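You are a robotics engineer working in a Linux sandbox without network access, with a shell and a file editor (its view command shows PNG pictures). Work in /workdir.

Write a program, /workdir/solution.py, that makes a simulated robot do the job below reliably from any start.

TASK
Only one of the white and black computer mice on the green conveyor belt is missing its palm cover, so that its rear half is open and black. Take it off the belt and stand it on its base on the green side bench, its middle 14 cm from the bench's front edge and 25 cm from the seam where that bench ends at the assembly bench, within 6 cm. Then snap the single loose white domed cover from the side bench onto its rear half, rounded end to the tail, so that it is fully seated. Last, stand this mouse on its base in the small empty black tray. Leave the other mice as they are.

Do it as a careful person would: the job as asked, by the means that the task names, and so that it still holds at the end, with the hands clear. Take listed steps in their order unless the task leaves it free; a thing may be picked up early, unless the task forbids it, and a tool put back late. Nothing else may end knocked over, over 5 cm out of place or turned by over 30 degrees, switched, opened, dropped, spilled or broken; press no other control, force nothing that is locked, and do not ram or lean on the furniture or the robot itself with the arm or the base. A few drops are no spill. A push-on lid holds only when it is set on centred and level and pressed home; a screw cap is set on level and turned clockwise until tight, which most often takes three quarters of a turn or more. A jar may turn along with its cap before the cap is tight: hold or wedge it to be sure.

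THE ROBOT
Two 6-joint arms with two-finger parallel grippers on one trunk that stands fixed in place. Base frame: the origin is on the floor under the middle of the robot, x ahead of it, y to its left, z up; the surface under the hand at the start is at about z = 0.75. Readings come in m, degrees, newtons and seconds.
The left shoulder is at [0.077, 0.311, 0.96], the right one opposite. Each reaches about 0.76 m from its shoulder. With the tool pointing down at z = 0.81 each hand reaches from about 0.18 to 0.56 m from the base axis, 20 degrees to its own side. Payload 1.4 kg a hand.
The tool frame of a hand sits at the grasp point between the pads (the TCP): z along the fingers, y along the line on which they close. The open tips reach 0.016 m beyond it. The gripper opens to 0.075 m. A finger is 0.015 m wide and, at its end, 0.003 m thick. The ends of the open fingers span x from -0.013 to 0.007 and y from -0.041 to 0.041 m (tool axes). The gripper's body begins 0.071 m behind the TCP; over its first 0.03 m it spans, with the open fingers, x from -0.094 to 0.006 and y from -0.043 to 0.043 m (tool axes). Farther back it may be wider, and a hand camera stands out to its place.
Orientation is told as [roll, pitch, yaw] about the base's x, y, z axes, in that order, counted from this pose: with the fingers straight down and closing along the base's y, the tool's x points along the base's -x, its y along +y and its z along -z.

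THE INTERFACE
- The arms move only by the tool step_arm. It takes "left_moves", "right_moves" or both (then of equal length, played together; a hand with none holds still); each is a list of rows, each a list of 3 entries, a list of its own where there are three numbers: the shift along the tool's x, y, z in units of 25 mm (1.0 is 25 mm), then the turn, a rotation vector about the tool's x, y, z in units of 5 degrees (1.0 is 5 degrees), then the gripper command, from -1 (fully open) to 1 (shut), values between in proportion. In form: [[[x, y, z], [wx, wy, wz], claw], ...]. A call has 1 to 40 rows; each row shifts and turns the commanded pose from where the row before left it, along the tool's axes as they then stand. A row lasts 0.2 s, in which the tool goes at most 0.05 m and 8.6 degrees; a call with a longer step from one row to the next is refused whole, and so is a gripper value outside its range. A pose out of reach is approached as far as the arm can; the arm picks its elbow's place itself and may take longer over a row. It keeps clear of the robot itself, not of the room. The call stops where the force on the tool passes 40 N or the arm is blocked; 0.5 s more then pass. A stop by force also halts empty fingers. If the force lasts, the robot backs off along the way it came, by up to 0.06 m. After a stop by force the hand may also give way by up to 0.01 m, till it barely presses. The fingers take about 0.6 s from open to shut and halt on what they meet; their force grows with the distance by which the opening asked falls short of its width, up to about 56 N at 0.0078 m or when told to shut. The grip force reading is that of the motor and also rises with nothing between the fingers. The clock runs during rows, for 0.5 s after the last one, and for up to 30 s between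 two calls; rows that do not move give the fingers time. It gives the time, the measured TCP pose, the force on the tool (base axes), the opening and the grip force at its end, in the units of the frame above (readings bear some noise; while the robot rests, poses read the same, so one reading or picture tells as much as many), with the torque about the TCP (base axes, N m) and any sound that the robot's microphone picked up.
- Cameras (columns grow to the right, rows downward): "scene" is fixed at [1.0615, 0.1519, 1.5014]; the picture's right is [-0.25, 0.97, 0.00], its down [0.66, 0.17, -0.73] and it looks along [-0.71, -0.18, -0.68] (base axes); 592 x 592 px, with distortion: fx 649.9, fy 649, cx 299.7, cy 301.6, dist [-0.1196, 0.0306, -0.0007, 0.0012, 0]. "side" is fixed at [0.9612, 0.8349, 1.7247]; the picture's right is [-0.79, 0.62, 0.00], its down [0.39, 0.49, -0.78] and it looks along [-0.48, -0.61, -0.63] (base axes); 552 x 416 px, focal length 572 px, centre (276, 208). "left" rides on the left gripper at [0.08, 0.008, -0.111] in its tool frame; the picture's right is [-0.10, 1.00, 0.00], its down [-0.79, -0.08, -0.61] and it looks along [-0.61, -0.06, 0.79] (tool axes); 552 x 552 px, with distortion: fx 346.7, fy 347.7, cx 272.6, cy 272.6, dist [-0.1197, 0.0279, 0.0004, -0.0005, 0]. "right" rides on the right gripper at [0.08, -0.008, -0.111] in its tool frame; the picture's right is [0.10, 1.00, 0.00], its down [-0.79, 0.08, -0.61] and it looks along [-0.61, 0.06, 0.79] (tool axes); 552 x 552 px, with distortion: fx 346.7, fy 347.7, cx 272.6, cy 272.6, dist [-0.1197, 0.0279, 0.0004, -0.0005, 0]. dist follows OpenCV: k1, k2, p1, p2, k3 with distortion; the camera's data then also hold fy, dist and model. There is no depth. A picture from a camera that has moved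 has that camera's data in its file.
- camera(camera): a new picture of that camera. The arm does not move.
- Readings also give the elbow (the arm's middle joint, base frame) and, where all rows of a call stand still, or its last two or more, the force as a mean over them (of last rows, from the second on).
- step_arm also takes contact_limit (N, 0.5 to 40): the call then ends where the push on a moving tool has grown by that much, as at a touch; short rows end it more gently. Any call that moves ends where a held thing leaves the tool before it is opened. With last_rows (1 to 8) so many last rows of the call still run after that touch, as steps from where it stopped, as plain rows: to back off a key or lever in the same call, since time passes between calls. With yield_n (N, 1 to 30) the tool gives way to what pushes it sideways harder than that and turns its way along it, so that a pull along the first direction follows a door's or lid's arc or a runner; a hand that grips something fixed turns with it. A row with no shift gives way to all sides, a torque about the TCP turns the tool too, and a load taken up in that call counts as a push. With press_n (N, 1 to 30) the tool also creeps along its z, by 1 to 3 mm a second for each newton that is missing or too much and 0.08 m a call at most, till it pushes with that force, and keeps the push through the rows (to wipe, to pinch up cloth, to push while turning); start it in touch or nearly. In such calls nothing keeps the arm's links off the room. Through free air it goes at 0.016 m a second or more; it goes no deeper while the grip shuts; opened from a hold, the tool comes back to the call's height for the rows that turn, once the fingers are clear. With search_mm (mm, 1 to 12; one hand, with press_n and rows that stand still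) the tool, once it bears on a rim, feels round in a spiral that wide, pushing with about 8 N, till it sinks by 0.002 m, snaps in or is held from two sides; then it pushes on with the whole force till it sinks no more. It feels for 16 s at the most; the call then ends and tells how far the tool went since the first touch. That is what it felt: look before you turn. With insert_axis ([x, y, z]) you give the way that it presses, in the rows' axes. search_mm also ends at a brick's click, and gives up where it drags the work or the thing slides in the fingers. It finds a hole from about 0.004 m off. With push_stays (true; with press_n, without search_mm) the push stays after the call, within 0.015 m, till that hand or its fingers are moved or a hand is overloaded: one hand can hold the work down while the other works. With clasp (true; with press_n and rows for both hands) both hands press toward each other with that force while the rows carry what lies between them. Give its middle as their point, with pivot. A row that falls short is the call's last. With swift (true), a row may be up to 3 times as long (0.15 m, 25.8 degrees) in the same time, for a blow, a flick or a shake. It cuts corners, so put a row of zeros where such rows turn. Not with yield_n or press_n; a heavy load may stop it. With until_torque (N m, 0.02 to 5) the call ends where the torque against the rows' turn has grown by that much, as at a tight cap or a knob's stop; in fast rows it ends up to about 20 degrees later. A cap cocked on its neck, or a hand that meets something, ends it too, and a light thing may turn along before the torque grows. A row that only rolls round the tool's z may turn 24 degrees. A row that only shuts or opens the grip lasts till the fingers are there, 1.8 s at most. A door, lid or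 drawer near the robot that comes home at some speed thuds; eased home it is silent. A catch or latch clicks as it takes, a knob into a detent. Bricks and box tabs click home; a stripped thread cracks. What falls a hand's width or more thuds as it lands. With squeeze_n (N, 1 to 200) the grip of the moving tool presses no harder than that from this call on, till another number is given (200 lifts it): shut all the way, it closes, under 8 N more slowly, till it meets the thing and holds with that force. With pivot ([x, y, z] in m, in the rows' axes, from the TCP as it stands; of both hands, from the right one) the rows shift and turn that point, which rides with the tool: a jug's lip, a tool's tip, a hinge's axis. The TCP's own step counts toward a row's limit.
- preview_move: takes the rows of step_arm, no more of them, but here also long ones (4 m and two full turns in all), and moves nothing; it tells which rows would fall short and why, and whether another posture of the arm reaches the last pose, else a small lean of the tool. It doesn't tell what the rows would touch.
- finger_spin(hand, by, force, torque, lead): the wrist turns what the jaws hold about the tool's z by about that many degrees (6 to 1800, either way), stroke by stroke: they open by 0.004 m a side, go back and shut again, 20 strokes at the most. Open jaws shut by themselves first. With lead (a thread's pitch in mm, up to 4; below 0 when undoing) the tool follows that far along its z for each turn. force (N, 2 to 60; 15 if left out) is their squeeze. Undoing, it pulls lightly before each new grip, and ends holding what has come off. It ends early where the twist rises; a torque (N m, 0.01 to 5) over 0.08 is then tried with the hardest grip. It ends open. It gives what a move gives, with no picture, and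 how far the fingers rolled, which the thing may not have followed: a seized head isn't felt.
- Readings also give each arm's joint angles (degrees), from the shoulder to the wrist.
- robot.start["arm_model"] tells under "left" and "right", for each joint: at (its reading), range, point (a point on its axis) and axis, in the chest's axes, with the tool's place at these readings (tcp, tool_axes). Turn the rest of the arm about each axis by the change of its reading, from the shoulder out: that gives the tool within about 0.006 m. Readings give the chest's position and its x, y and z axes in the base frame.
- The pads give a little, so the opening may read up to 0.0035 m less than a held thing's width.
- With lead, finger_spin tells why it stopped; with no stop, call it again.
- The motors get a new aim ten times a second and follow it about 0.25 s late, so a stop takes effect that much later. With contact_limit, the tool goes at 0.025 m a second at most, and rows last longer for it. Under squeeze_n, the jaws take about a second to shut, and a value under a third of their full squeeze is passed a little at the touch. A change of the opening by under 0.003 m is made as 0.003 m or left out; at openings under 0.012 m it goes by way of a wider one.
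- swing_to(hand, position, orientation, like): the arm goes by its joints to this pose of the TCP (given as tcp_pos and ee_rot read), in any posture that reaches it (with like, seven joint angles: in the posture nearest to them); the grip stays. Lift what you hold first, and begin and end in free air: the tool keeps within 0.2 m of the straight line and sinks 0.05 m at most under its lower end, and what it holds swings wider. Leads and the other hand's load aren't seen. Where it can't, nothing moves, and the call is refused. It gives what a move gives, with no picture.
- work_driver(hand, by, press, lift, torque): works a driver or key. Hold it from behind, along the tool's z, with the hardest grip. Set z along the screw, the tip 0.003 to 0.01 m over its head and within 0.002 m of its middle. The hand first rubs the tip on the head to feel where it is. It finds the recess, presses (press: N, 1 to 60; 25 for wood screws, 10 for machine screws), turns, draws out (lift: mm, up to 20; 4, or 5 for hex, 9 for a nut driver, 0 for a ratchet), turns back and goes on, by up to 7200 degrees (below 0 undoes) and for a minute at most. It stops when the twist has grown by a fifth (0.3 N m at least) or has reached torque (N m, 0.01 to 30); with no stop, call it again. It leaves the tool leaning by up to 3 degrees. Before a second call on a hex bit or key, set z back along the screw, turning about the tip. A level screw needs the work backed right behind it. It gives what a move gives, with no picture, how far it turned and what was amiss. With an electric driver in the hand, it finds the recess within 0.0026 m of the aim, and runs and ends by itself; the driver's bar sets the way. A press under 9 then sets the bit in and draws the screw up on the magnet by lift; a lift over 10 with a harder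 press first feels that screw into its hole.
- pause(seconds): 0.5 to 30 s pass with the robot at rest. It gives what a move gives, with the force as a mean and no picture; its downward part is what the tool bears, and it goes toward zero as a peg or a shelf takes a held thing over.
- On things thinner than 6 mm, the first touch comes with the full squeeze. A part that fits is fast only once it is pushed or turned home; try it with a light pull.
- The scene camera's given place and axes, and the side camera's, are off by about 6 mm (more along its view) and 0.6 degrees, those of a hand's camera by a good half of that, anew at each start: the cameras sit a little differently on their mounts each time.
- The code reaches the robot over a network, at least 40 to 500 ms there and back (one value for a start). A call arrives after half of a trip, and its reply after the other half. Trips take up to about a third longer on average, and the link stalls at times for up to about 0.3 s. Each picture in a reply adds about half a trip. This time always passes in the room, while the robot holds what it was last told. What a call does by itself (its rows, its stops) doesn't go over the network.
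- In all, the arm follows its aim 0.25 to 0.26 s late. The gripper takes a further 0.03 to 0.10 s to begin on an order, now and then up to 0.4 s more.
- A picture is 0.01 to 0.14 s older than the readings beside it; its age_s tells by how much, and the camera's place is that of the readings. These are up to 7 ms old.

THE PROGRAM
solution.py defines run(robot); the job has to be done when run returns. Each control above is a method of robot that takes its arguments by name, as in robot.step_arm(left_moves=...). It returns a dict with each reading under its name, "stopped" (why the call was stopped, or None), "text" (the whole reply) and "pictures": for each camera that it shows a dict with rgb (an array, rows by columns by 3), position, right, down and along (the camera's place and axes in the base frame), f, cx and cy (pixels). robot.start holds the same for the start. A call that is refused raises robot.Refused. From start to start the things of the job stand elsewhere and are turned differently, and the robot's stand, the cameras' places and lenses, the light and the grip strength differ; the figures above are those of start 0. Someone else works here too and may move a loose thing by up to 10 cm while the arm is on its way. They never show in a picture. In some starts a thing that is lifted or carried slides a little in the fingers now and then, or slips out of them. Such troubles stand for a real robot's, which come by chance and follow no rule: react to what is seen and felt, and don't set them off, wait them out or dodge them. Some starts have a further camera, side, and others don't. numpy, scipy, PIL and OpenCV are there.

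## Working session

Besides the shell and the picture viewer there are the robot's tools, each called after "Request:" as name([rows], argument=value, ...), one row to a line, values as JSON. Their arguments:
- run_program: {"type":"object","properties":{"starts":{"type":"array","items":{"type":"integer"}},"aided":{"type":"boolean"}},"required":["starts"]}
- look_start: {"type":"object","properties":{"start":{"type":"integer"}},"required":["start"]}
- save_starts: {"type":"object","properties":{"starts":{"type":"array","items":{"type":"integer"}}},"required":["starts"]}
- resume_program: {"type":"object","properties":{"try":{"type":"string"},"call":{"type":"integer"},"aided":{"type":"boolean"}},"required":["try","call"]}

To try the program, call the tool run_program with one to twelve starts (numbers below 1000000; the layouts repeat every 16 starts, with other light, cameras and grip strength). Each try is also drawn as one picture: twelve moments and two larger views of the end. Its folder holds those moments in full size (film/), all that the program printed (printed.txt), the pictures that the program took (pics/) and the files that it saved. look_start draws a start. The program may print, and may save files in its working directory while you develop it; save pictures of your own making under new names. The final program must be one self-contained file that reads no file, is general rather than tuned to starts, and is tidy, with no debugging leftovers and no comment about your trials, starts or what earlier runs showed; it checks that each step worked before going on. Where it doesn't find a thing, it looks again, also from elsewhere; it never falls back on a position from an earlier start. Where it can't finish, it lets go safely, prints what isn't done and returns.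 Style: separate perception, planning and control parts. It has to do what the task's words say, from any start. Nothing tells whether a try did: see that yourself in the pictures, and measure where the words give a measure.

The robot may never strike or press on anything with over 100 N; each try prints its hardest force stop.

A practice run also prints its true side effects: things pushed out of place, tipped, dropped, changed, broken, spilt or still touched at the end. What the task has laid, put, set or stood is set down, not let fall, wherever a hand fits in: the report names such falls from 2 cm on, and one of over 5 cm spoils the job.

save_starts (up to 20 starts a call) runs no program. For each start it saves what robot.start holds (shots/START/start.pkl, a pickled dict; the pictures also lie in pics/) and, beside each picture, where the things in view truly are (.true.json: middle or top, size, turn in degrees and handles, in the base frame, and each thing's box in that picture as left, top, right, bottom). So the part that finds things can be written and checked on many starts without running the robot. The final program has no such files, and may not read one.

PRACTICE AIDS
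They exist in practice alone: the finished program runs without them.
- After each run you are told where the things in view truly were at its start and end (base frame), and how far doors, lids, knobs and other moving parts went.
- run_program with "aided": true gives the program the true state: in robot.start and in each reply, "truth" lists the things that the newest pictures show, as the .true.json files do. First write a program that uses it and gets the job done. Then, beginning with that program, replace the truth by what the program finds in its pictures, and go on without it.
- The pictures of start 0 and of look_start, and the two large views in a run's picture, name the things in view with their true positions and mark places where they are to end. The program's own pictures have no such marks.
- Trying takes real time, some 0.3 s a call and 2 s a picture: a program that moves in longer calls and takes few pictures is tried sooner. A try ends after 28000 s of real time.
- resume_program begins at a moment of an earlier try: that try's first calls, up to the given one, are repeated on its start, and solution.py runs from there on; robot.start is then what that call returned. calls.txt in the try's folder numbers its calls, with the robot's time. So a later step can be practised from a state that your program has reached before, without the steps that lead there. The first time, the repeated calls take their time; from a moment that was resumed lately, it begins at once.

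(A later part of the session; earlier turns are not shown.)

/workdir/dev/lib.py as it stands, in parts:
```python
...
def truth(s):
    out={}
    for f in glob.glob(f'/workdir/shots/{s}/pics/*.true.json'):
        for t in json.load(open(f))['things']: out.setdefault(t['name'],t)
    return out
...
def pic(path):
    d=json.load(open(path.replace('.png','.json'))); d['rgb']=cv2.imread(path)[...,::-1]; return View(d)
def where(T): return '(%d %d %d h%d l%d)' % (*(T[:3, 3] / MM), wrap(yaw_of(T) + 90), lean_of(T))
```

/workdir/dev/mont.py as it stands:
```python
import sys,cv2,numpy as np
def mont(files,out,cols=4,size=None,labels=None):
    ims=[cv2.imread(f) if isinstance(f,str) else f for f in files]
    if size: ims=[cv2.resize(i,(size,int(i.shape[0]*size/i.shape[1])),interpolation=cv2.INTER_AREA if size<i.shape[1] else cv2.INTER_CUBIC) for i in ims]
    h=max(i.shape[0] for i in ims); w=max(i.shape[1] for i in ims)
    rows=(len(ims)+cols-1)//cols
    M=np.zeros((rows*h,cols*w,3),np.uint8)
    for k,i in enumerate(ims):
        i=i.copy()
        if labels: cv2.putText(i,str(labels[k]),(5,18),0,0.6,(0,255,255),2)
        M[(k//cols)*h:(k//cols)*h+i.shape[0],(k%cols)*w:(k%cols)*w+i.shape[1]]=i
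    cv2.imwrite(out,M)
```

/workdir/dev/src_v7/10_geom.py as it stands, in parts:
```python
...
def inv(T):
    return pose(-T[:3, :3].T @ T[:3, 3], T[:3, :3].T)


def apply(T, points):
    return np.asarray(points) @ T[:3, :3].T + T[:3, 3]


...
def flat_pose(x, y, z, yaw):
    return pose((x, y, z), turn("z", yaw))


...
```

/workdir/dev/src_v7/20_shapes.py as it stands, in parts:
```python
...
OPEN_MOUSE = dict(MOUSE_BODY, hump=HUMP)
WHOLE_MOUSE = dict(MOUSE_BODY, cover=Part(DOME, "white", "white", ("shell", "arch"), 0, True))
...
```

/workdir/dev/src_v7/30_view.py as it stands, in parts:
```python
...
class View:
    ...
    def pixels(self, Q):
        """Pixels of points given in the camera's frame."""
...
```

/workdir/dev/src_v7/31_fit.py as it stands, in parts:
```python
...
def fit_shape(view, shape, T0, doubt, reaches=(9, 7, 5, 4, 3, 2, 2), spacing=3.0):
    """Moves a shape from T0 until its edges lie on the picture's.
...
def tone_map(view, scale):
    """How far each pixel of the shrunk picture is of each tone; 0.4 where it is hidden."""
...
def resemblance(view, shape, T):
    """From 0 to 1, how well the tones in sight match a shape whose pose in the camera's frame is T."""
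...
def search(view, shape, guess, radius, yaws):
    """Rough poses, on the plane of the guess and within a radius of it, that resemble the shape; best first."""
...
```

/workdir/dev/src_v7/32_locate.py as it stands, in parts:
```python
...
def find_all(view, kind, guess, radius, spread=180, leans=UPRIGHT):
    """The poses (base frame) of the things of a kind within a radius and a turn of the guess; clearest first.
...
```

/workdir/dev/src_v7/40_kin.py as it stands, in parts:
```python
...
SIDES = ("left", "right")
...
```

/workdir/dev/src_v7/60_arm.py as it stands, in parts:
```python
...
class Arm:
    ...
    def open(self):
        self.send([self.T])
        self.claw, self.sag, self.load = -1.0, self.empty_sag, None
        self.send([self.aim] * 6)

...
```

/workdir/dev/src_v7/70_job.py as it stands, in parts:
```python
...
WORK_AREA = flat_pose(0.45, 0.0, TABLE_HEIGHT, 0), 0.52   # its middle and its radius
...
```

View /workdir/dev/m1.png

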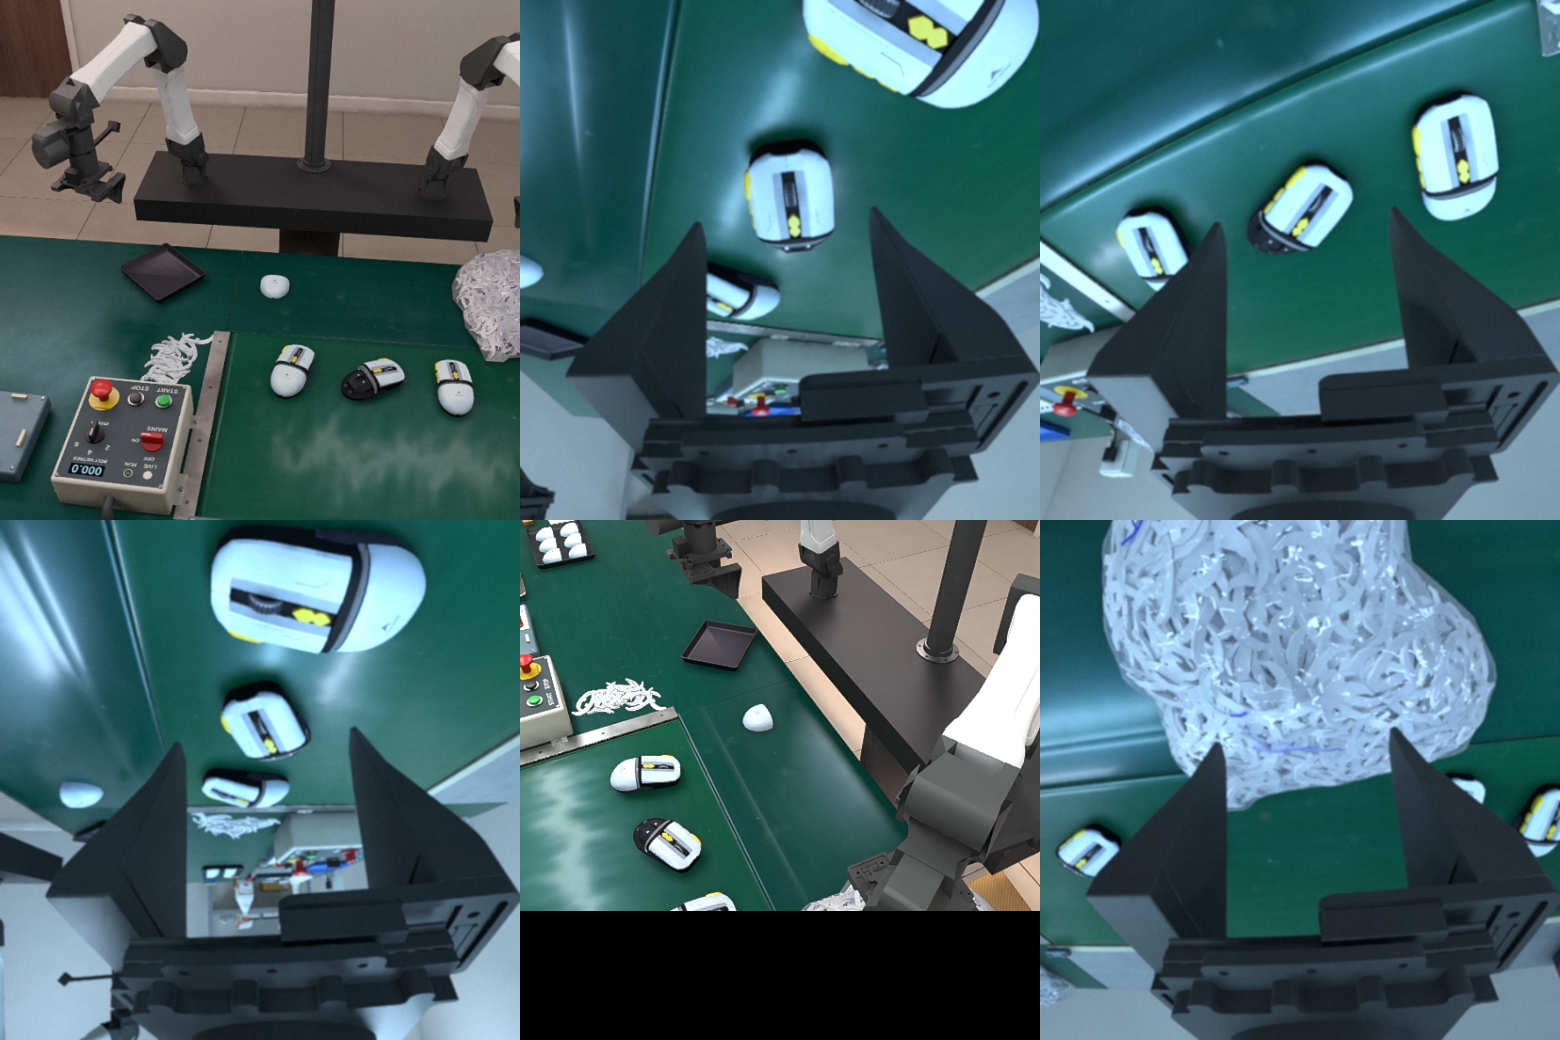

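```bash
cd /workdir/dev; export OMP_NUM_THREADS=1 OPENBLAS_NUM_THREADS=1; cat > t47.py <<'E'
from lib import *
p='/workdir/runs/042_start492163/pics/'
ims=[]
for n in ('008_left','012_left','016_left'):
    v=pic(p+n+'.png'); t=tone_map(v,1.0); ims.append((255*t[...,[1,2,0]]).astype(np.uint8))
    g=flat_pose(.584,.15,.75,-151)
    for T in search(v,OPEN_MOUSE,g,.045,np.arange(-15,16,15))[:3]:
        f=fit_shape(v,OPEN_MOUSE,inv(v.T)@T,(4,4,8,10,10,8)); print(n,where(T),f.support,f.count,resemblance(v,OPEN_MOUSE,f.T),resemblance(v,WHOLE_MOUSE,f.T))
mont(ims,'m1.png',3,520)
rows=[]
seen=set()
for f in sorted(glob.glob('/workdir/shots/*/pics/*_left.png')+glob.glob('/workdir/shots/*/pics/*_right.png')+glob.glob('/workdir/runs/*/pics/000_left.png')+glob.glob('/workdir/runs/*/pics/000_right.png')):
    key=(f.split('/')[3].split('start')[-1],f.split('_')[-1])
    if key in seen: continue
    seen.add(key); im=cv2.imread(f)[...,::-1].astype(float); h,w,_=im.shape
    m=im[int(.86*h):int(.97*h),int(.35*w):int(.65*w)].reshape(-1,3).mean(0); rows.append((m[1]/m[0],m[2]/m[1],m[1],key))
rows.sort(); print(len(rows))
for r in rows[:6]+rows[-14:]: print('g/r %.2f b/g %.2f g %.0f'%r[:3],r[3])
print(np.percentile([r[0] for r in rows],[5,25,50,75,95]))
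E
python t47.py; ls ../shots | wc -l; cat ../runs/042_start492163/pics/008_left.json
```

```text
012_left (604 145 750 h-46 l0) 0.9090909090909091 143 0.5740105509757996 0.41739434003829956
178
g/r 0.89 b/g 0.89 g 46 ('17', 'left.png')
g/r 0.91 b/g 0.95 g 60 ('24', 'left.png')
g/r 0.92 b/g 0.97 g 65 ('5045', 'left.png')
g/r 0.92 b/g 0.90 g 66 ('200007', 'right.png')
g/r 0.94 b/g 0.97 g 41 ('6', 'right.png')
g/r 0.94 b/g 0.98 g 43 ('7', 'left.png')
g/r 1.08 b/g 1.05 g 41 ('230011', 'left.png')
g/r 1.09 b/g 1.06 g 48 ('230010', 'right.png')
g/r 1.09 b/g 1.01 g 64 ('4036', 'right.png')
g/r 1.09 b/g 1.04 g 50 ('546518', 'right.png')
g/r 1.09 b/g 1.06 g 45 ('230011', 'right.png')
g/r 1.10 b/g 1.09 g 33 ('234570', 'left.png')
g/r 1.10 b/g 1.06 g 44 ('200003', 'left.png')
g/r 1.10 b/g 1.04 g 53 ('32', 'right.png')
g/r 1.10 b/g 1.07 g 56 ('881033', 'left.png')
g/r 1.12 b/g 1.09 g 58 ('34', 'right.png')
g/r 1.12 b/g 1.08 g 62 ('27', 'left.png')
g/r 1.14 b/g 1.09 g 55 ('200006', 'right.png')
g/r 1.16 b/g 1.13 g 61 ('200000', 'right.png')
g/r 1.32 b/g 1.17 g 46 ('492163', 'left.png')
[0.95 0.99 1.02 1.05 1.09]
36
{"position": [0.5001, 0.329, 0.9466], "right": [0.9147, 0.403, 0.033], "down": [0.1904, -0.5011, 0.8442], "along": [0.3566, -0.7659, -0.5351], "f": 346.7, "cx": 272.6, "cy": 272.6, "fy": 347.7, "dist": [-0.1197, 0.0279, 0.0004, -0.0005, 0], "model": "radial", "age_s": 0.043}
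```

View /workdir/dev/m1.png

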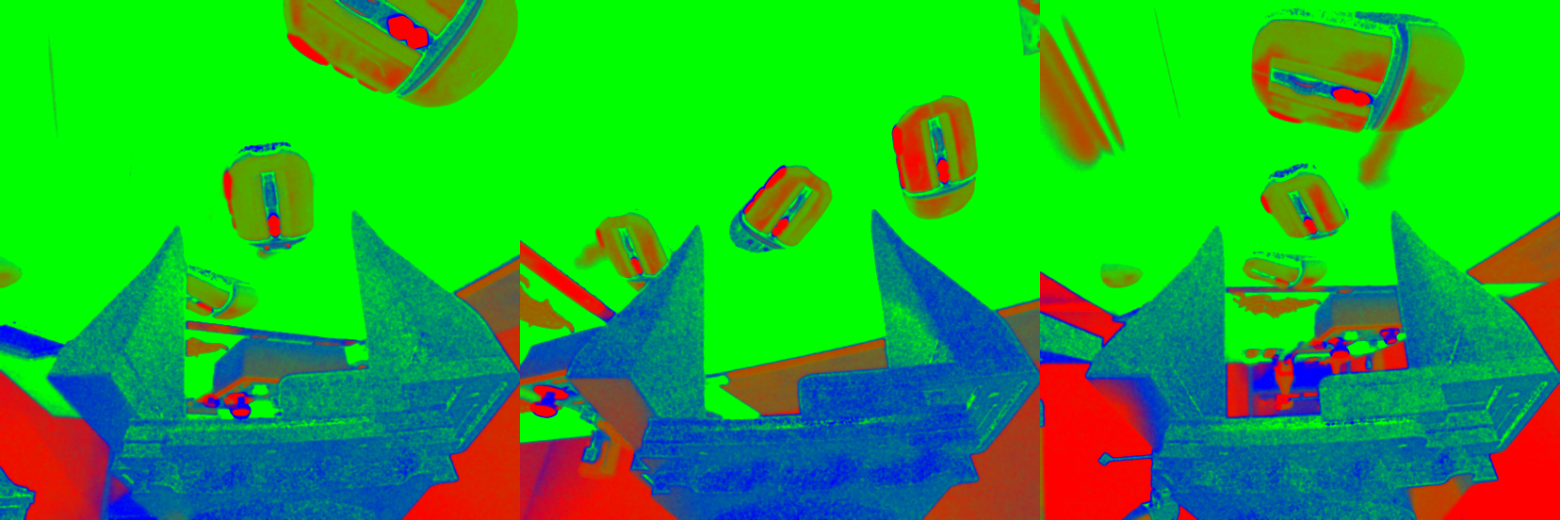

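```bash
cd /workdir/dev; export OMP_NUM_THREADS=1 OPENBLAS_NUM_THREADS=1; sed -n '40,100p' ../runs/042_start442500/calls.txt | tr '\n' ';'; ls ../runs/042_start442500/pics/*.png | xargs -n1 basename | tr '\n' ' '
```

```text
40 78.5 s step_arm;41 79.7 s step_arm;42 79.8 s camera;43 84.6 s step_arm;44 85.8 s step_arm;45 85.8 s camera;46 88.8 s step_arm;47 90.0 s step_arm;48 90.0 s camera;49 92.6 s step_arm;50 93.8 s step_arm;51 93.8 s camera;52 98.7 s step_arm;53 99.9 s step_arm;54 101.1 s step_arm;55 101.1 s camera;56 103.0 s step_arm;57 103.0 s camera;58 104.5 s step_arm;59 104.6 s camera;60 107.1 s step_arm;61 107.1 s camera;62 109.4 s step_arm;63 109.5 s camera;64 113.0 s step_arm;65 113.7 s step_arm;66 115.7 s step_arm;67 117.1 s step_arm;68 118.8 s step_arm;69 123.8 s step_arm;70 123.9 s camera;71 136.0 s step_arm;72 137.2 s step_arm;73 137.3 s camera;74 151.2 s step_arm;75 152.4 s step_arm;76 152.5 s camera;77 159.2 s step_arm;78 166.2 s step_arm;79 167.4 s step_arm;80 167.5 s camera;81 174.9 s step_arm;82 174.9 s camera;83 186.7 s step_arm;84 187.8 s step_arm;85 187.9 s camera;86 201.8 s step_arm;87 203.0 s step_arm;88 203.0 s camera;89 209.8 s step_arm;90 216.8 s step_arm;91 217.9 s step_arm;92 218.0 s camera;93 225.4 s step_arm;94 225.4 s camera;95 237.3 s step_arm;96 238.5 s step_arm;97 238.5 s camera;98 252.1 s step_arm;99 253.3 s step_arm;100 253.3 s camera;000_left.png 000_right.png 000_scene.png 000_side.png 004_scene.png 008_left.png 014_left.png 017_left.png 020_left.png 023_left.png 026_left.png 029_left.png 048_left.png 052_left.png 056_left.png 060_left.png 063_left.png 068_left.png 070_left.png 073_left.png 075_left.png 077_left.png 086_scene.png 090_left.png 094_left.png 099_right.png 102_scene.png 106_left.png 110_left.png 115_right.png 117_scene.png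 121_left.png 125_left.png 130_right.png 132_scene.png 135_left.png 139_left.png 144_right.png 146_scene.png 149_left.png 153_left.png 157_right.png 160_scene.png 163_left.png 167_left.png 171_right.png 174_scene.png 177_left.png 180_left.png 185_right.png 187_scene.png 190_left.png 194_left.png 198_right.png 200_scene.png 203_left.png 207_left.png 211_right.png 
```

```bash
cd /workdir/dev; export OMP_NUM_THREADS=1 OPENBLAS_NUM_THREADS=1; python - <<'E'
from lib import *
p='/workdir/runs/042_start442500/pics/'
n=('048_left','075_left','077_left','090_left','094_left','099_right')
mont([p+k+'.png' for k in n],'m1.png',3,500,n)
for k in ('086_scene',):
    v=pic(p+k+'.png')
    for kind in ('open mouse','cover'): print(k,kind,[where(T) for T in find_all(v,kind,*WORK_AREA)])
E
```

```text
086_scene open mouse ['(326 174 750 h-51 l0)']
086_scene cover ['(336 67 749 h-34 l0)', '(613 50 750 h-17 l0)', '(623 386 750 h-6 l0)']
```

View /workdir/dev/m1.png

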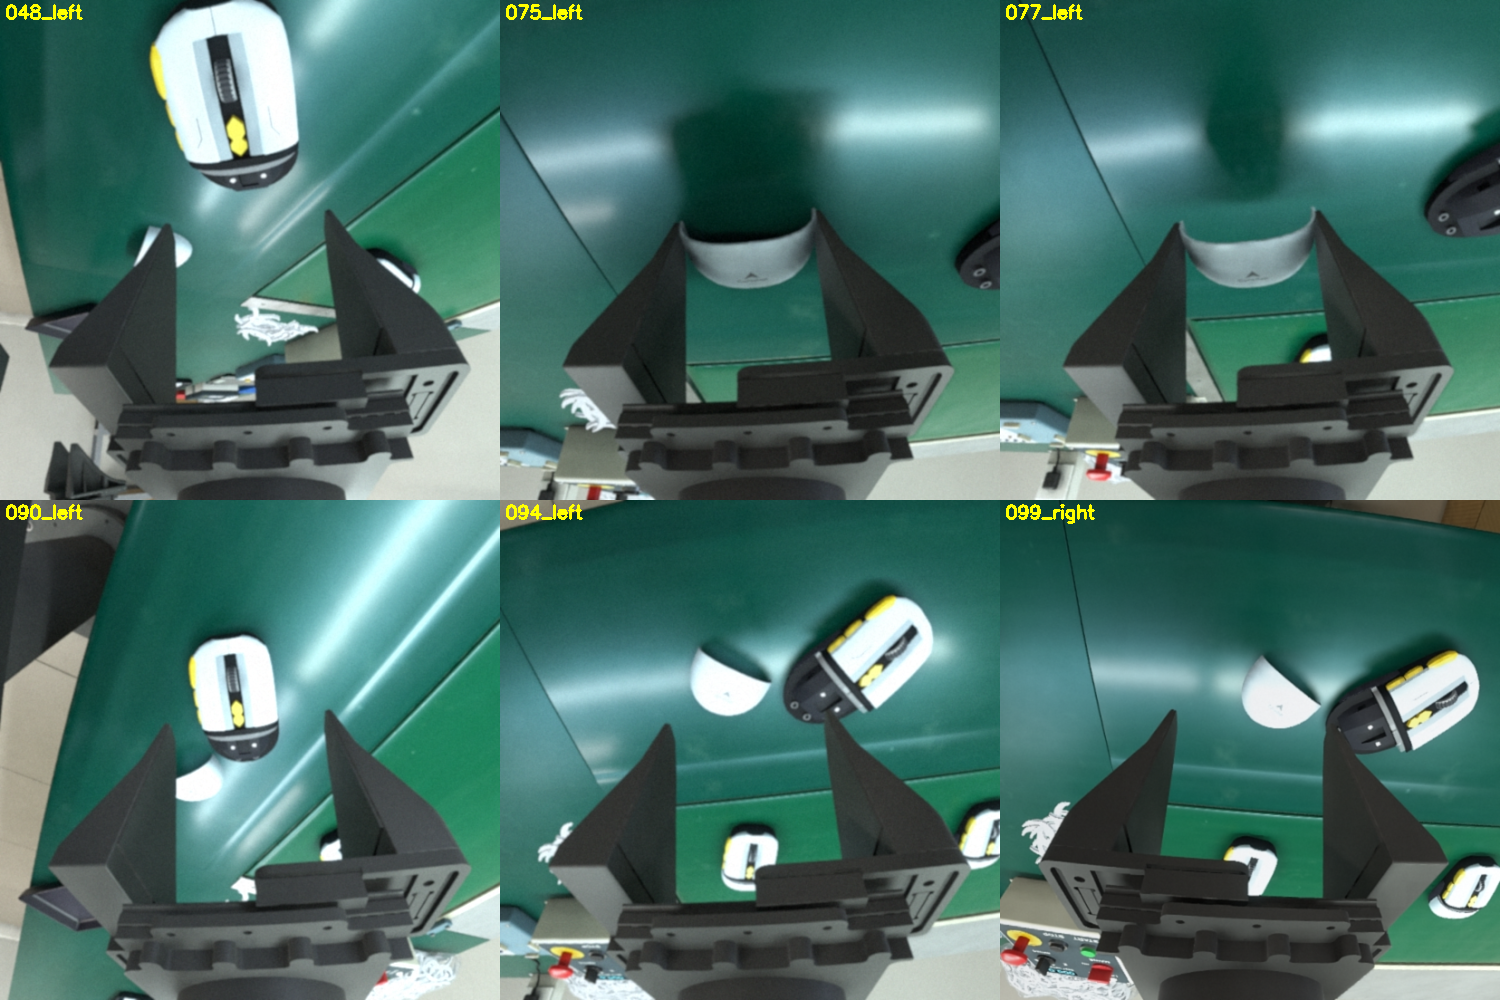

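Request:
save_starts(starts=[100,101,102,103,104,105,106,107,108,109,110,111,112,113,114,115,116,117,118,119])

```text
shots/100: start.pkl, pics/000_scene.true.json, pics/000_right.true.json, pics/000_left.true.json, pics/000_side.true.json
shots/101: start.pkl, pics/000_scene.true.json, pics/000_right.true.json, pics/000_left.true.json, pics/000_side.true.json
shots/102: start.pkl, pics/000_scene.true.json, pics/000_right.true.json, pics/000_left.true.json, pics/000_side.true.json
shots/103: start.pkl, pics/000_scene.true.json, pics/000_right.true.json, pics/000_left.true.json, pics/000_side.true.json
shots/104: start.pkl, pics/000_scene.true.json, pics/000_right.true.json, pics/000_left.true.json, pics/000_side.true.json
shots/105: start.pkl, pics/000_scene.true.json, pics/000_right.true.json, pics/000_left.true.json, pics/000_side.true.json
shots/106: start.pkl, pics/000_scene.true.json, pics/000_right.true.json, pics/000_left.true.json, pics/000_side.true.json
shots/107: start.pkl, pics/000_scene.true.json, pics/000_right.true.json, pics/000_left.true.json, pics/000_side.true.json
shots/108: start.pkl, pics/000_scene.true.json, pics/000_right.true.json, pics/000_left.true.json, pics/000_side.true.json
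shots/109: start.pkl, pics/000_scene.true.json, pics/000_right.true.json, pics/000_left.true.json, pics/000_side.true.json
shots/110: start.pkl, pics/000_scene.true.json, pics/000_right.true.json, pics/000_left.true.json, pics/000_side.true.json
shots/111: start.pkl, pics/000_scene.true.json, pics/000_right.true.json, pics/000_left.true.json, pics/000_side.true.json
shots/112: start.pkl, pics/000_scene.true.json, pics/000_right.true.json, pics/000_left.true.json, pics/000_side.true.json
shots/113: start.pkl, pics/000_scene.true.json, pics/000_right.true.json, pics/000_left.true.json, pics/000_side.true.json
shots/114: start.pkl, pics/000_scene.true.json, pics/000_right.true.json, pics/000_left.true.json, pics/000_side.true.json
shots/115: start.pkl, pics/000_scene.true.json, pics/000_right.true.json, pics/000_left.true.json, pics/000_side.true.json
shots/116: start.pkl, pics/000_scene.true.json, pics/000_right.true.json, pics/000_left.true.json, pics/000_side.true.json
shots/117: start.pkl, pics/000_scene.true.json, pics/000_right.true.json, pics/000_left.true.json, pics/000_side.true.json
shots/118: start.pkl, pics/000_scene.true.json, pics/000_right.true.json, pics/000_left.true.json, pics/000_side.true.json
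shots/119: start.pkl, pics/000_scene.true.json, pics/000_right.true.json, pics/000_left.true.json, pics/000_side.true.json
```

```bash
df -h /workdir | tail -1; du -sh /workdir/shots/100 /workdir/runs; ls /workdir/shots/100 /workdir/shots/100/pics
```

```text
/dev/vda        252G  9.1G   73G  12% /
5.0M	/workdir/shots/100
7.3G	/workdir/runs
/workdir/shots/100:
pics
start.pkl

/workdir/shots/100/pics:
000_left.json
000_left.png
000_left.true.json
000_right.json
000_right.png
000_right.true.json
000_scene.json
000_scene.png
000_scene.true.json
000_side.json
000_side.png
000_side.true.json
```

Request:
save_starts(starts=[120,121,122,123,124,125,126,127,128,129,130,131,132,133,134,135,136,137,138,139])

```text
shots/120: start.pkl, pics/000_scene.true.json, pics/000_right.true.json, pics/000_left.true.json, pics/000_side.true.json
shots/121: start.pkl, pics/000_scene.true.json, pics/000_right.true.json, pics/000_left.true.json, pics/000_side.true.json
shots/122: start.pkl, pics/000_scene.true.json, pics/000_right.true.json, pics/000_left.true.json, pics/000_side.true.json
shots/123: start.pkl, pics/000_scene.true.json, pics/000_right.true.json, pics/000_left.true.json, pics/000_side.true.json
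shots/124: start.pkl, pics/000_scene.true.json, pics/000_right.true.json, pics/000_left.true.json, pics/000_side.true.json
shots/125: start.pkl, pics/000_scene.true.json, pics/000_right.true.json, pics/000_left.true.json, pics/000_side.true.json
shots/126: start.pkl, pics/000_scene.true.json, pics/000_right.true.json, pics/000_left.true.json, pics/000_side.true.json
shots/127: start.pkl, pics/000_scene.true.json, pics/000_right.true.json, pics/000_left.true.json, pics/000_side.true.json
shots/128: start.pkl, pics/000_scene.true.json, pics/000_right.true.json, pics/000_left.true.json, pics/000_side.true.json
shots/129: start.pkl, pics/000_scene.true.json, pics/000_right.true.json, pics/000_left.true.json, pics/000_side.true.json
shots/130: start.pkl, pics/000_scene.true.json, pics/000_right.true.json, pics/000_left.true.json, pics/000_side.true.json
shots/131: start.pkl, pics/000_scene.true.json, pics/000_right.true.json, pics/000_left.true.json, pics/000_side.true.json
shots/132: start.pkl, pics/000_scene.true.json, pics/000_right.true.json, pics/000_left.true.json, pics/000_side.true.json
shots/133: start.pkl, pics/000_scene.true.json, pics/000_right.true.json, pics/000_left.true.json, pics/000_side.true.json
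shots/134: start.pkl, pics/000_scene.true.json, pics/000_right.true.json, pics/000_left.true.json, pics/000_side.true.json
shots/135: start.pkl, pics/000_scene.true.json, pics/000_right.true.json, pics/000_left.true.json, pics/000_side.true.json
shots/136: start.pkl, pics/000_scene.true.json, pics/000_right.true.json, pics/000_left.true.json, pics/000_side.true.json
shots/137: start.pkl, pics/000_scene.true.json, pics/000_right.true.json, pics/000_left.true.json, pics/000_side.true.json
shots/138: start.pkl, pics/000_scene.true.json, pics/000_right.true.json, pics/000_left.true.json, pics/000_side.true.json
shots/139: start.pkl, pics/000_scene.true.json, pics/000_right.true.json, pics/000_left.true.json, pics/000_side.true.json
```

Request:
save_starts(starts=[140,141,142,143,144,145,146,147,148,149,150,151,152,153,154,155,156,157,158,159])

```text
shots/140: start.pkl, pics/000_scene.true.json, pics/000_right.true.json, pics/000_left.true.json, pics/000_side.true.json
shots/141: start.pkl, pics/000_scene.true.json, pics/000_right.true.json, pics/000_left.true.json, pics/000_side.true.json
shots/142: start.pkl, pics/000_scene.true.json, pics/000_right.true.json, pics/000_left.true.json, pics/000_side.true.json
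shots/143: start.pkl, pics/000_scene.true.json, pics/000_right.true.json, pics/000_left.true.json, pics/000_side.true.json
shots/144: start.pkl, pics/000_scene.true.json, pics/000_right.true.json, pics/000_left.true.json, pics/000_side.true.json
shots/145: start.pkl, pics/000_scene.true.json, pics/000_right.true.json, pics/000_left.true.json, pics/000_side.true.json
shots/146: start.pkl, pics/000_scene.true.json, pics/000_right.true.json, pics/000_left.true.json, pics/000_side.true.json
shots/147: start.pkl, pics/000_scene.true.json, pics/000_right.true.json, pics/000_left.true.json, pics/000_side.true.json
shots/148: start.pkl, pics/000_scene.true.json, pics/000_right.true.json, pics/000_left.true.json, pics/000_side.true.json
shots/149: start.pkl, pics/000_scene.true.json, pics/000_right.true.json, pics/000_left.true.json, pics/000_side.true.json
shots/150: start.pkl, pics/000_scene.true.json, pics/000_right.true.json, pics/000_left.true.json, pics/000_side.true.json
shots/151: start.pkl, pics/000_scene.true.json, pics/000_right.true.json, pics/000_left.true.json, pics/000_side.true.json
shots/152: start.pkl, pics/000_scene.true.json, pics/000_right.true.json, pics/000_left.true.json, pics/000_side.true.json
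shots/153: start.pkl, pics/000_scene.true.json, pics/000_right.true.json, pics/000_left.true.json, pics/000_side.true.json
shots/154: start.pkl, pics/000_scene.true.json, pics/000_right.true.json, pics/000_left.true.json, pics/000_side.true.json
shots/155: start.pkl, pics/000_scene.true.json, pics/000_right.true.json, pics/000_left.true.json, pics/000_side.true.json
shots/156: start.pkl, pics/000_scene.true.json, pics/000_right.true.json, pics/000_left.true.json, pics/000_side.true.json
shots/157: start.pkl, pics/000_scene.true.json, pics/000_right.true.json, pics/000_left.true.json, pics/000_side.true.json
shots/158: start.pkl, pics/000_scene.true.json, pics/000_right.true.json, pics/000_left.true.json, pics/000_side.true.json
shots/159: start.pkl, pics/000_scene.true.json, pics/000_right.true.json, pics/000_left.true.json, pics/000_side.true.json
```

Request:
save_starts(starts=[160,161,162,163,164,165,166,167,168,169,170,171,172,173,174,175,176,177,178,179])

```text
shots/160: start.pkl, pics/000_scene.true.json, pics/000_right.true.json, pics/000_left.true.json, pics/000_side.true.json
shots/161: start.pkl, pics/000_scene.true.json, pics/000_right.true.json, pics/000_left.true.json, pics/000_side.true.json
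shots/162: start.pkl, pics/000_scene.true.json, pics/000_right.true.json, pics/000_left.true.json, pics/000_side.true.json
shots/163: start.pkl, pics/000_scene.true.json, pics/000_right.true.json, pics/000_left.true.json, pics/000_side.true.json
shots/164: start.pkl, pics/000_scene.true.json, pics/000_right.true.json, pics/000_left.true.json, pics/000_side.true.json
shots/165: start.pkl, pics/000_scene.true.json, pics/000_right.true.json, pics/000_left.true.json, pics/000_side.true.json
shots/166: start.pkl, pics/000_scene.true.json, pics/000_right.true.json, pics/000_left.true.json, pics/000_side.true.json
shots/167: start.pkl, pics/000_scene.true.json, pics/000_right.true.json, pics/000_left.true.json, pics/000_side.true.json
shots/168: start.pkl, pics/000_scene.true.json, pics/000_right.true.json, pics/000_left.true.json, pics/000_side.true.json
shots/169: start.pkl, pics/000_scene.true.json, pics/000_right.true.json, pics/000_left.true.json, pics/000_side.true.json
shots/170: start.pkl, pics/000_scene.true.json, pics/000_right.true.json, pics/000_left.true.json, pics/000_side.true.json
shots/171: start.pkl, pics/000_scene.true.json, pics/000_right.true.json, pics/000_left.true.json, pics/000_side.true.json
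shots/172: start.pkl, pics/000_scene.true.json, pics/000_right.true.json, pics/000_left.true.json, pics/000_side.true.json
shots/173: start.pkl, pics/000_scene.true.json, pics/000_right.true.json, pics/000_left.true.json, pics/000_side.true.json
shots/174: start.pkl, pics/000_scene.true.json, pics/000_right.true.json, pics/000_left.true.json, pics/000_side.true.json
shots/175: start.pkl, pics/000_scene.true.json, pics/000_right.true.json, pics/000_left.true.json, pics/000_side.true.json
shots/176: start.pkl, pics/000_scene.true.json, pics/000_right.true.json, pics/000_left.true.json, pics/000_side.true.json
shots/177: start.pkl, pics/000_scene.true.json, pics/000_right.true.json, pics/000_left.true.json, pics/000_side.true.json
shots/178: start.pkl, pics/000_scene.true.json, pics/000_right.true.json, pics/000_left.true.json, pics/000_side.true.json
shots/179: start.pkl, pics/000_scene.true.json, pics/000_right.true.json, pics/000_left.true.json, pics/000_side.true.json
```

Request:
save_starts(starts=[180,181,182,183,184,185,186,187,188,189,190,191,192,193,194,195,196,197,198,199])

```text
shots/180: start.pkl, pics/000_scene.true.json, pics/000_right.true.json, pics/000_left.true.json, pics/000_side.true.json
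shots/181: start.pkl, pics/000_scene.true.json, pics/000_right.true.json, pics/000_left.true.json, pics/000_side.true.json
shots/182: start.pkl, pics/000_scene.true.json, pics/000_right.true.json, pics/000_left.true.json, pics/000_side.true.json
shots/183: start.pkl, pics/000_scene.true.json, pics/000_right.true.json, pics/000_left.true.json, pics/000_side.true.json
shots/184: start.pkl, pics/000_scene.true.json, pics/000_right.true.json, pics/000_left.true.json, pics/000_side.true.json
shots/185: start.pkl, pics/000_scene.true.json, pics/000_right.true.json, pics/000_left.true.json, pics/000_side.true.json
shots/186: start.pkl, pics/000_scene.true.json, pics/000_right.true.json, pics/000_left.true.json, pics/000_side.true.json
shots/187: start.pkl, pics/000_scene.true.json, pics/000_right.true.json, pics/000_left.true.json, pics/000_side.true.json
shots/188: start.pkl, pics/000_scene.true.json, pics/000_right.true.json, pics/000_left.true.json, pics/000_side.true.json
shots/189: start.pkl, pics/000_scene.true.json, pics/000_right.true.json, pics/000_left.true.json, pics/000_side.true.json
shots/190: start.pkl, pics/000_scene.true.json, pics/000_right.true.json, pics/000_left.true.json, pics/000_side.true.json
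shots/191: start.pkl, pics/000_scene.true.json, pics/000_right.true.json, pics/000_left.true.json, pics/000_side.true.json
shots/192: start.pkl, pics/000_scene.true.json, pics/000_right.true.json, pics/000_left.true.json, pics/000_side.true.json
shots/193: start.pkl, pics/000_scene.true.json, pics/000_right.true.json, pics/000_left.true.json, pics/000_side.true.json
shots/194: start.pkl, pics/000_scene.true.json, pics/000_right.true.json, pics/000_left.true.json, pics/000_side.true.json
shots/195: start.pkl, pics/000_scene.true.json, pics/000_right.true.json, pics/000_left.true.json, pics/000_side.true.json
shots/196: start.pkl, pics/000_scene.true.json, pics/000_right.true.json, pics/000_left.true.json, pics/000_side.true.json
shots/197: start.pkl, pics/000_scene.true.json, pics/000_right.true.json, pics/000_left.true.json, pics/000_side.true.json
shots/198: start.pkl, pics/000_scene.true.json, pics/000_right.true.json, pics/000_left.true.json, pics/000_side.true.json
shots/199: start.pkl, pics/000_scene.true.json, pics/000_right.true.json, pics/000_left.true.json, pics/000_side.true.json
```

Request:
save_starts(starts=[200,201,202,203,204,205,206,207,208,209,210,211,212,213,214,215,216,217,218,492163])

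```text
shots/200: start.pkl, pics/000_scene.true.json, pics/000_right.true.json, pics/000_left.true.json, pics/000_side.true.json
shots/201: start.pkl, pics/000_scene.true.json, pics/000_right.true.json, pics/000_left.true.json, pics/000_side.true.json
shots/202: start.pkl, pics/000_scene.true.json, pics/000_right.true.json, pics/000_left.true.json, pics/000_side.true.json
shots/203: start.pkl, pics/000_scene.true.json, pics/000_right.true.json, pics/000_left.true.json, pics/000_side.true.json
shots/204: start.pkl, pics/000_scene.true.json, pics/000_right.true.json, pics/000_left.true.json, pics/000_side.true.json
shots/205: start.pkl, pics/000_scene.true.json, pics/000_right.true.json, pics/000_left.true.json, pics/000_side.true.json
shots/206: start.pkl, pics/000_scene.true.json, pics/000_right.true.json, pics/000_left.true.json, pics/000_side.true.json
shots/207: start.pkl, pics/000_scene.true.json, pics/000_right.true.json, pics/000_left.true.json, pics/000_side.true.json
shots/208: start.pkl, pics/000_scene.true.json, pics/000_right.true.json, pics/000_left.true.json, pics/000_side.true.json
shots/209: start.pkl, pics/000_scene.true.json, pics/000_right.true.json, pics/000_left.true.json, pics/000_side.true.json
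shots/210: start.pkl, pics/000_scene.true.json, pics/000_right.true.json, pics/000_left.true.json, pics/000_side.true.json
shots/211: start.pkl, pics/000_scene.true.json, pics/000_right.true.json, pics/000_left.true.json, pics/000_side.true.json
shots/212: start.pkl, pics/000_scene.true.json, pics/000_right.true.json, pics/000_left.true.json, pics/000_side.true.json
shots/213: start.pkl, pics/000_scene.true.json, pics/000_right.true.json, pics/000_left.true.json, pics/000_side.true.json
shots/214: start.pkl, pics/000_scene.true.json, pics/000_right.true.json, pics/000_left.true.json, pics/000_side.true.json
shots/215: start.pkl, pics/000_scene.true.json, pics/000_right.true.json, pics/000_left.true.json, pics/000_side.true.json
shots/216: start.pkl, pics/000_scene.true.json, pics/000_right.true.json, pics/000_left.true.json, pics/000_side.true.json
shots/217: start.pkl, pics/000_scene.true.json, pics/000_right.true.json, pics/000_left.true.json, pics/000_side.true.json
shots/218: start.pkl, pics/000_scene.true.json, pics/000_right.true.json, pics/000_left.true.json, pics/000_side.true.json
shots/492163: start.pkl, pics/000_scene.true.json, pics/000_right.true.json, pics/000_left.true.json, pics/000_side.true.json
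```

```bash
cd /workdir/dev; export OMP_NUM_THREADS=1 OPENBLAS_NUM_THREADS=1; cat > t48.py <<'E'
from lib import *
import os
# statistics of the cameras: cast on the palm (hands) or on the cover (fixed), brightness, noise, blur
rows=[]
for s in sorted(os.listdir('/workdir/shots'),key=int):
    T=truth(s); bx,by=T['side bench']['top'][:2]
    for c in ('left','right','scene','side'):
        f=f'/workdir/shots/{s}/pics/000_{c}.png'
        if not os.path.exists(f): continue
        v=pic(f); im=v.rgb; h,w,_=im.shape
        if c in SIDES: reg=im[int(.86*h):int(.97*h),int(.35*w):int(.65*w)]; m=reg.reshape(-1,3).mean(0)
        else:
            u=v.pixels(apply(inv(v.T),[bx+.0,by-.15,.77])).astype(int); reg=im[max(u[1]-22,0):u[1]+22,max(u[0]-22,0):u[0]+22].reshape(-1,3)
            if not len(reg): continue
            k=reg.min(1); sel=reg[(k>np.percentile(k,90))&(reg.max(1)<252)]
            m=sel.mean(0) if len(sel)>5 else np.array([255,255,255.])
        g=im[...,1]; noise=1.48*np.median(abs(g-cv2.GaussianBlur(g,(0,0),1.5)))
        gr=np.hypot(cv2.Sobel(g,5,1,0),cv2.Sobel(g,5,0,1)); gb=cv2.GaussianBlur(g,(0,0),2); gr2=np.hypot(cv2.Sobel(gb,5,1,0),cv2.Sobel(gb,5,0,1)); k=gr2>np.percentile(gr2,99)
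        rows.append(dict(s=s,c=c,gr=m[1]/m[0],bg=m[2]/m[1],ref=m[1],mean=g.mean(),sat=(im.min(2)>250).mean(),noise=noise,sharp=gr[k].mean()/gr2[k].mean()))
pickle.dump(rows,open('cams.pkl','wb'))
for grp in (SIDES,('scene',),('side',)):
    R=[r for r in rows if r['c'] in grp]; print(grp,len(R))
    for k in ('gr','bg','ref','mean','sat','noise','sharp'):
        R.sort(key=lambda r:r[k]); print('  ',k,np.percentile([r[k] for r in R],[5,50,95]),'low',['%s%s %.2f'%(r['s'],r['c'][0],r[k]) for r in R[:3]],'high',['%s%s %.2f'%(r['s'],r['c'][0],r[k]) for r in R[-4:]])
E
python t48.py
```

```text
('left', 'right') 312
   gr [0.94 1.01 1.08] low ['213l 0.87', '189r 0.89', '17l 0.89'] high ['125r 1.15', '138l 1.16', '142r 1.23', '492163l 1.32']
   bg [0.93 1.   1.08] low ['17l 0.89', '111r 0.89', '136r 0.90'] high ['152l 1.12', '125r 1.14', '214r 1.15', '492163l 1.17']
   ref [36.29 49.11 65.26] low ['138r 26.41', '218r 28.96', '122l 29.76'] high ['213r 71.49', '24r 72.73', '33r 73.79', '29r 74.59']
   mean [ 75.65  98.84 128.46] low ['138r 51.74', '218r 55.46', '218l 64.29'] high ['14l 137.67', '190l 144.12', '211l 145.21', '176l 149.18']
   sat [0.   0.   0.02] low ['138r 0.00', '218r 0.00', '218l 0.00'] high ['190l 0.05', '206l 0.06', '176l 0.07', '211l 0.11']
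   noise [0.97 1.77 3.12] low ['173r 0.86', '163r 0.87', '155r 0.87'] high ['141l 3.30', '8l 3.32', '120l 3.42', '178l 3.48']
   sharp [1.58 1.75 1.95] low ['218l 1.51', '492163l 1.51', '163l 1.51'] high ['172r 2.03', '4r 2.04', '18r 2.04', '213r 2.05']
('scene',) 156
   gr [1.   1.   1.14] low ['188s 0.99', '35s 0.99', '117s 0.99'] high ['197s 1.16', '109s 1.16', '165s 1.18', '131s 1.20']
   bg [0.99 1.   1.07] low ['178s 0.98', '200s 0.98', '113s 0.99'] high ['207s 1.09', '165s 1.09', '109s 1.09', '218s 1.10']
   ref [211.98 255.   255.  ] low ['129s 186.99', '122s 189.84', '149s 194.44'] high ['213s 255.00', '214s 255.00', '215s 255.00', '217s 255.00']
   mean [ 89.6  112.81 135.16] low ['122s 65.24', '138s 77.43', '26s 77.67'] high ['25s 144.58', '147s 150.02', '212s 155.60', '111s 159.22']
   sat [0.   0.01 0.04] low ['122s 0.00', '26s 0.00', '194s 0.00'] high ['4s 0.05', '147s 0.05', '111s 0.06', '212s 0.07']
   noise [1.05 1.62 2.88] low ['203s 0.96', '170s 1.01', '184s 1.02'] high ['190s 2.93', '157s 2.94', '161s 3.00', '205s 3.01']
   sharp [1.88 2.02 2.19] low ['218s 1.77', '203s 1.83', '163s 1.83'] high ['176s 2.22', '136s 2.23', '119s 2.24', '24s 2.31']
('side',) 156
   gr [1.   1.   1.14] low ['117s 1.00', '0s 1.00', '2s 1.00'] high ['30s 1.16', '114s 1.16', '152s 1.17', '173s 1.21']
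   bg [0.99 1.   1.07] low ['193s 0.96', '27s 0.97', '117s 0.97'] high ['138s 1.08', '30s 1.08', '173s 1.08', '152s 1.08']
   ref [216.85 249.81 255.  ] low ['218s 188.57', '149s 205.38', '207s 206.59'] high ['215s 255.00', '216s 255.00', '217s 255.00', '492163s 255.00']
   mean [ 85.68 110.4  133.05] low ['218s 66.26', '207s 77.95', '22s 78.15'] high ['33s 136.52', '184s 139.90', '176s 141.13', '159s 163.45']
   sat [0.   0.01 0.05] low ['218s 0.00', '207s 0.00', '134s 0.00'] high ['216s 0.06', '209s 0.07', '177s 0.07', '159s 0.12']
   noise [1.17 1.99 3.1 ] low ['5s 1.05', '218s 1.11', '17s 1.11'] high ['132s 3.29', '184s 3.45', '35s 3.46', '119s 3.48']
   sharp [1.99 2.18 2.37] low ['122s 1.95', '106s 1.96', '202s 1.97'] high ['152s 2.41', '171s 2.41', '154s 2.42', '216s 2.44']
```

```bash
cd /workdir/dev; export OMP_NUM_THREADS=1 OPENBLAS_NUM_THREADS=1; python - <<'E'
from lib import *
n=('138_right','218_right','211_left','176_left','142_right','213_left','122_scene','111_scene','131_scene','173_side','159_side','218_side')
mont(['/workdir/shots/%s/pics/000_%s.png'%tuple(k.split('_')) for k in n],'m1.png',4,380,n)
for run,c in (('042_start492163','left'),('042_start442500','left'),('042_start881033','left')):
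    o=[]
    for f in sorted(glob.glob(f'/workdir/runs/{run}/pics/*_{c}.png'))[:16]:
        im=cv2.imread(f)[...,::-1].astype(float); h,w,_=im.shape; m=im[int(.86*h):int(.97*h),int(.35*w):int(.65*w)].reshape(-1,3).mean(0); o.append('%.2f/%.2f/%d/%d'%(m[1]/m[0],m[2]/m[1],m[1],im[...,1].mean()))
    print(run,*o)
E
```

```text
042_start492163 1.32/1.17/46/111 1.33/1.18/47/96 1.31/1.17/52/100 1.36/1.19/42/108 1.33/1.18/46/96 1.30/1.17/54/103 1.36/1.19/43/111 1.33/1.18/46/96 1.31/1.17/52/100 1.35/1.19/44/113 1.33/1.18/50/103 1.31/1.17/51/98 1.36/1.19/42/107 1.34/1.19/46/95 1.31/1.17/50/97 1.36/1.19/44/112
042_start442500 1.07/0.97/62/136 1.06/0.96/70/125 1.07/0.96/64/137 1.07/0.96/60/126 1.07/0.96/65/133 1.07/0.96/56/120 1.07/0.96/57/124 1.07/1.00/72/116 1.08/1.00/75/121 1.05/0.97/63/103 1.07/0.99/78/115 1.07/0.99/77/115 1.07/0.99/80/120 1.05/0.96/63/112 1.05/0.96/61/107 1.05/0.96/54/94
042_start881033 1.10/1.07/56/121 1.09/1.06/54/111 1.11/1.06/49/112 1.11/1.06/51/117 1.11/1.06/54/122 1.12/1.07/45/100 1.12/1.06/51/107 1.12/1.06/44/96 1.12/1.07/47/103 1.09/1.06/44/100 1.09/1.06/40/93 1.09/1.07/48/83 1.09/1.06/54/93 1.09/1.07/54/89 1.09/1.06/44/77 1.09/1.06/44/78
```

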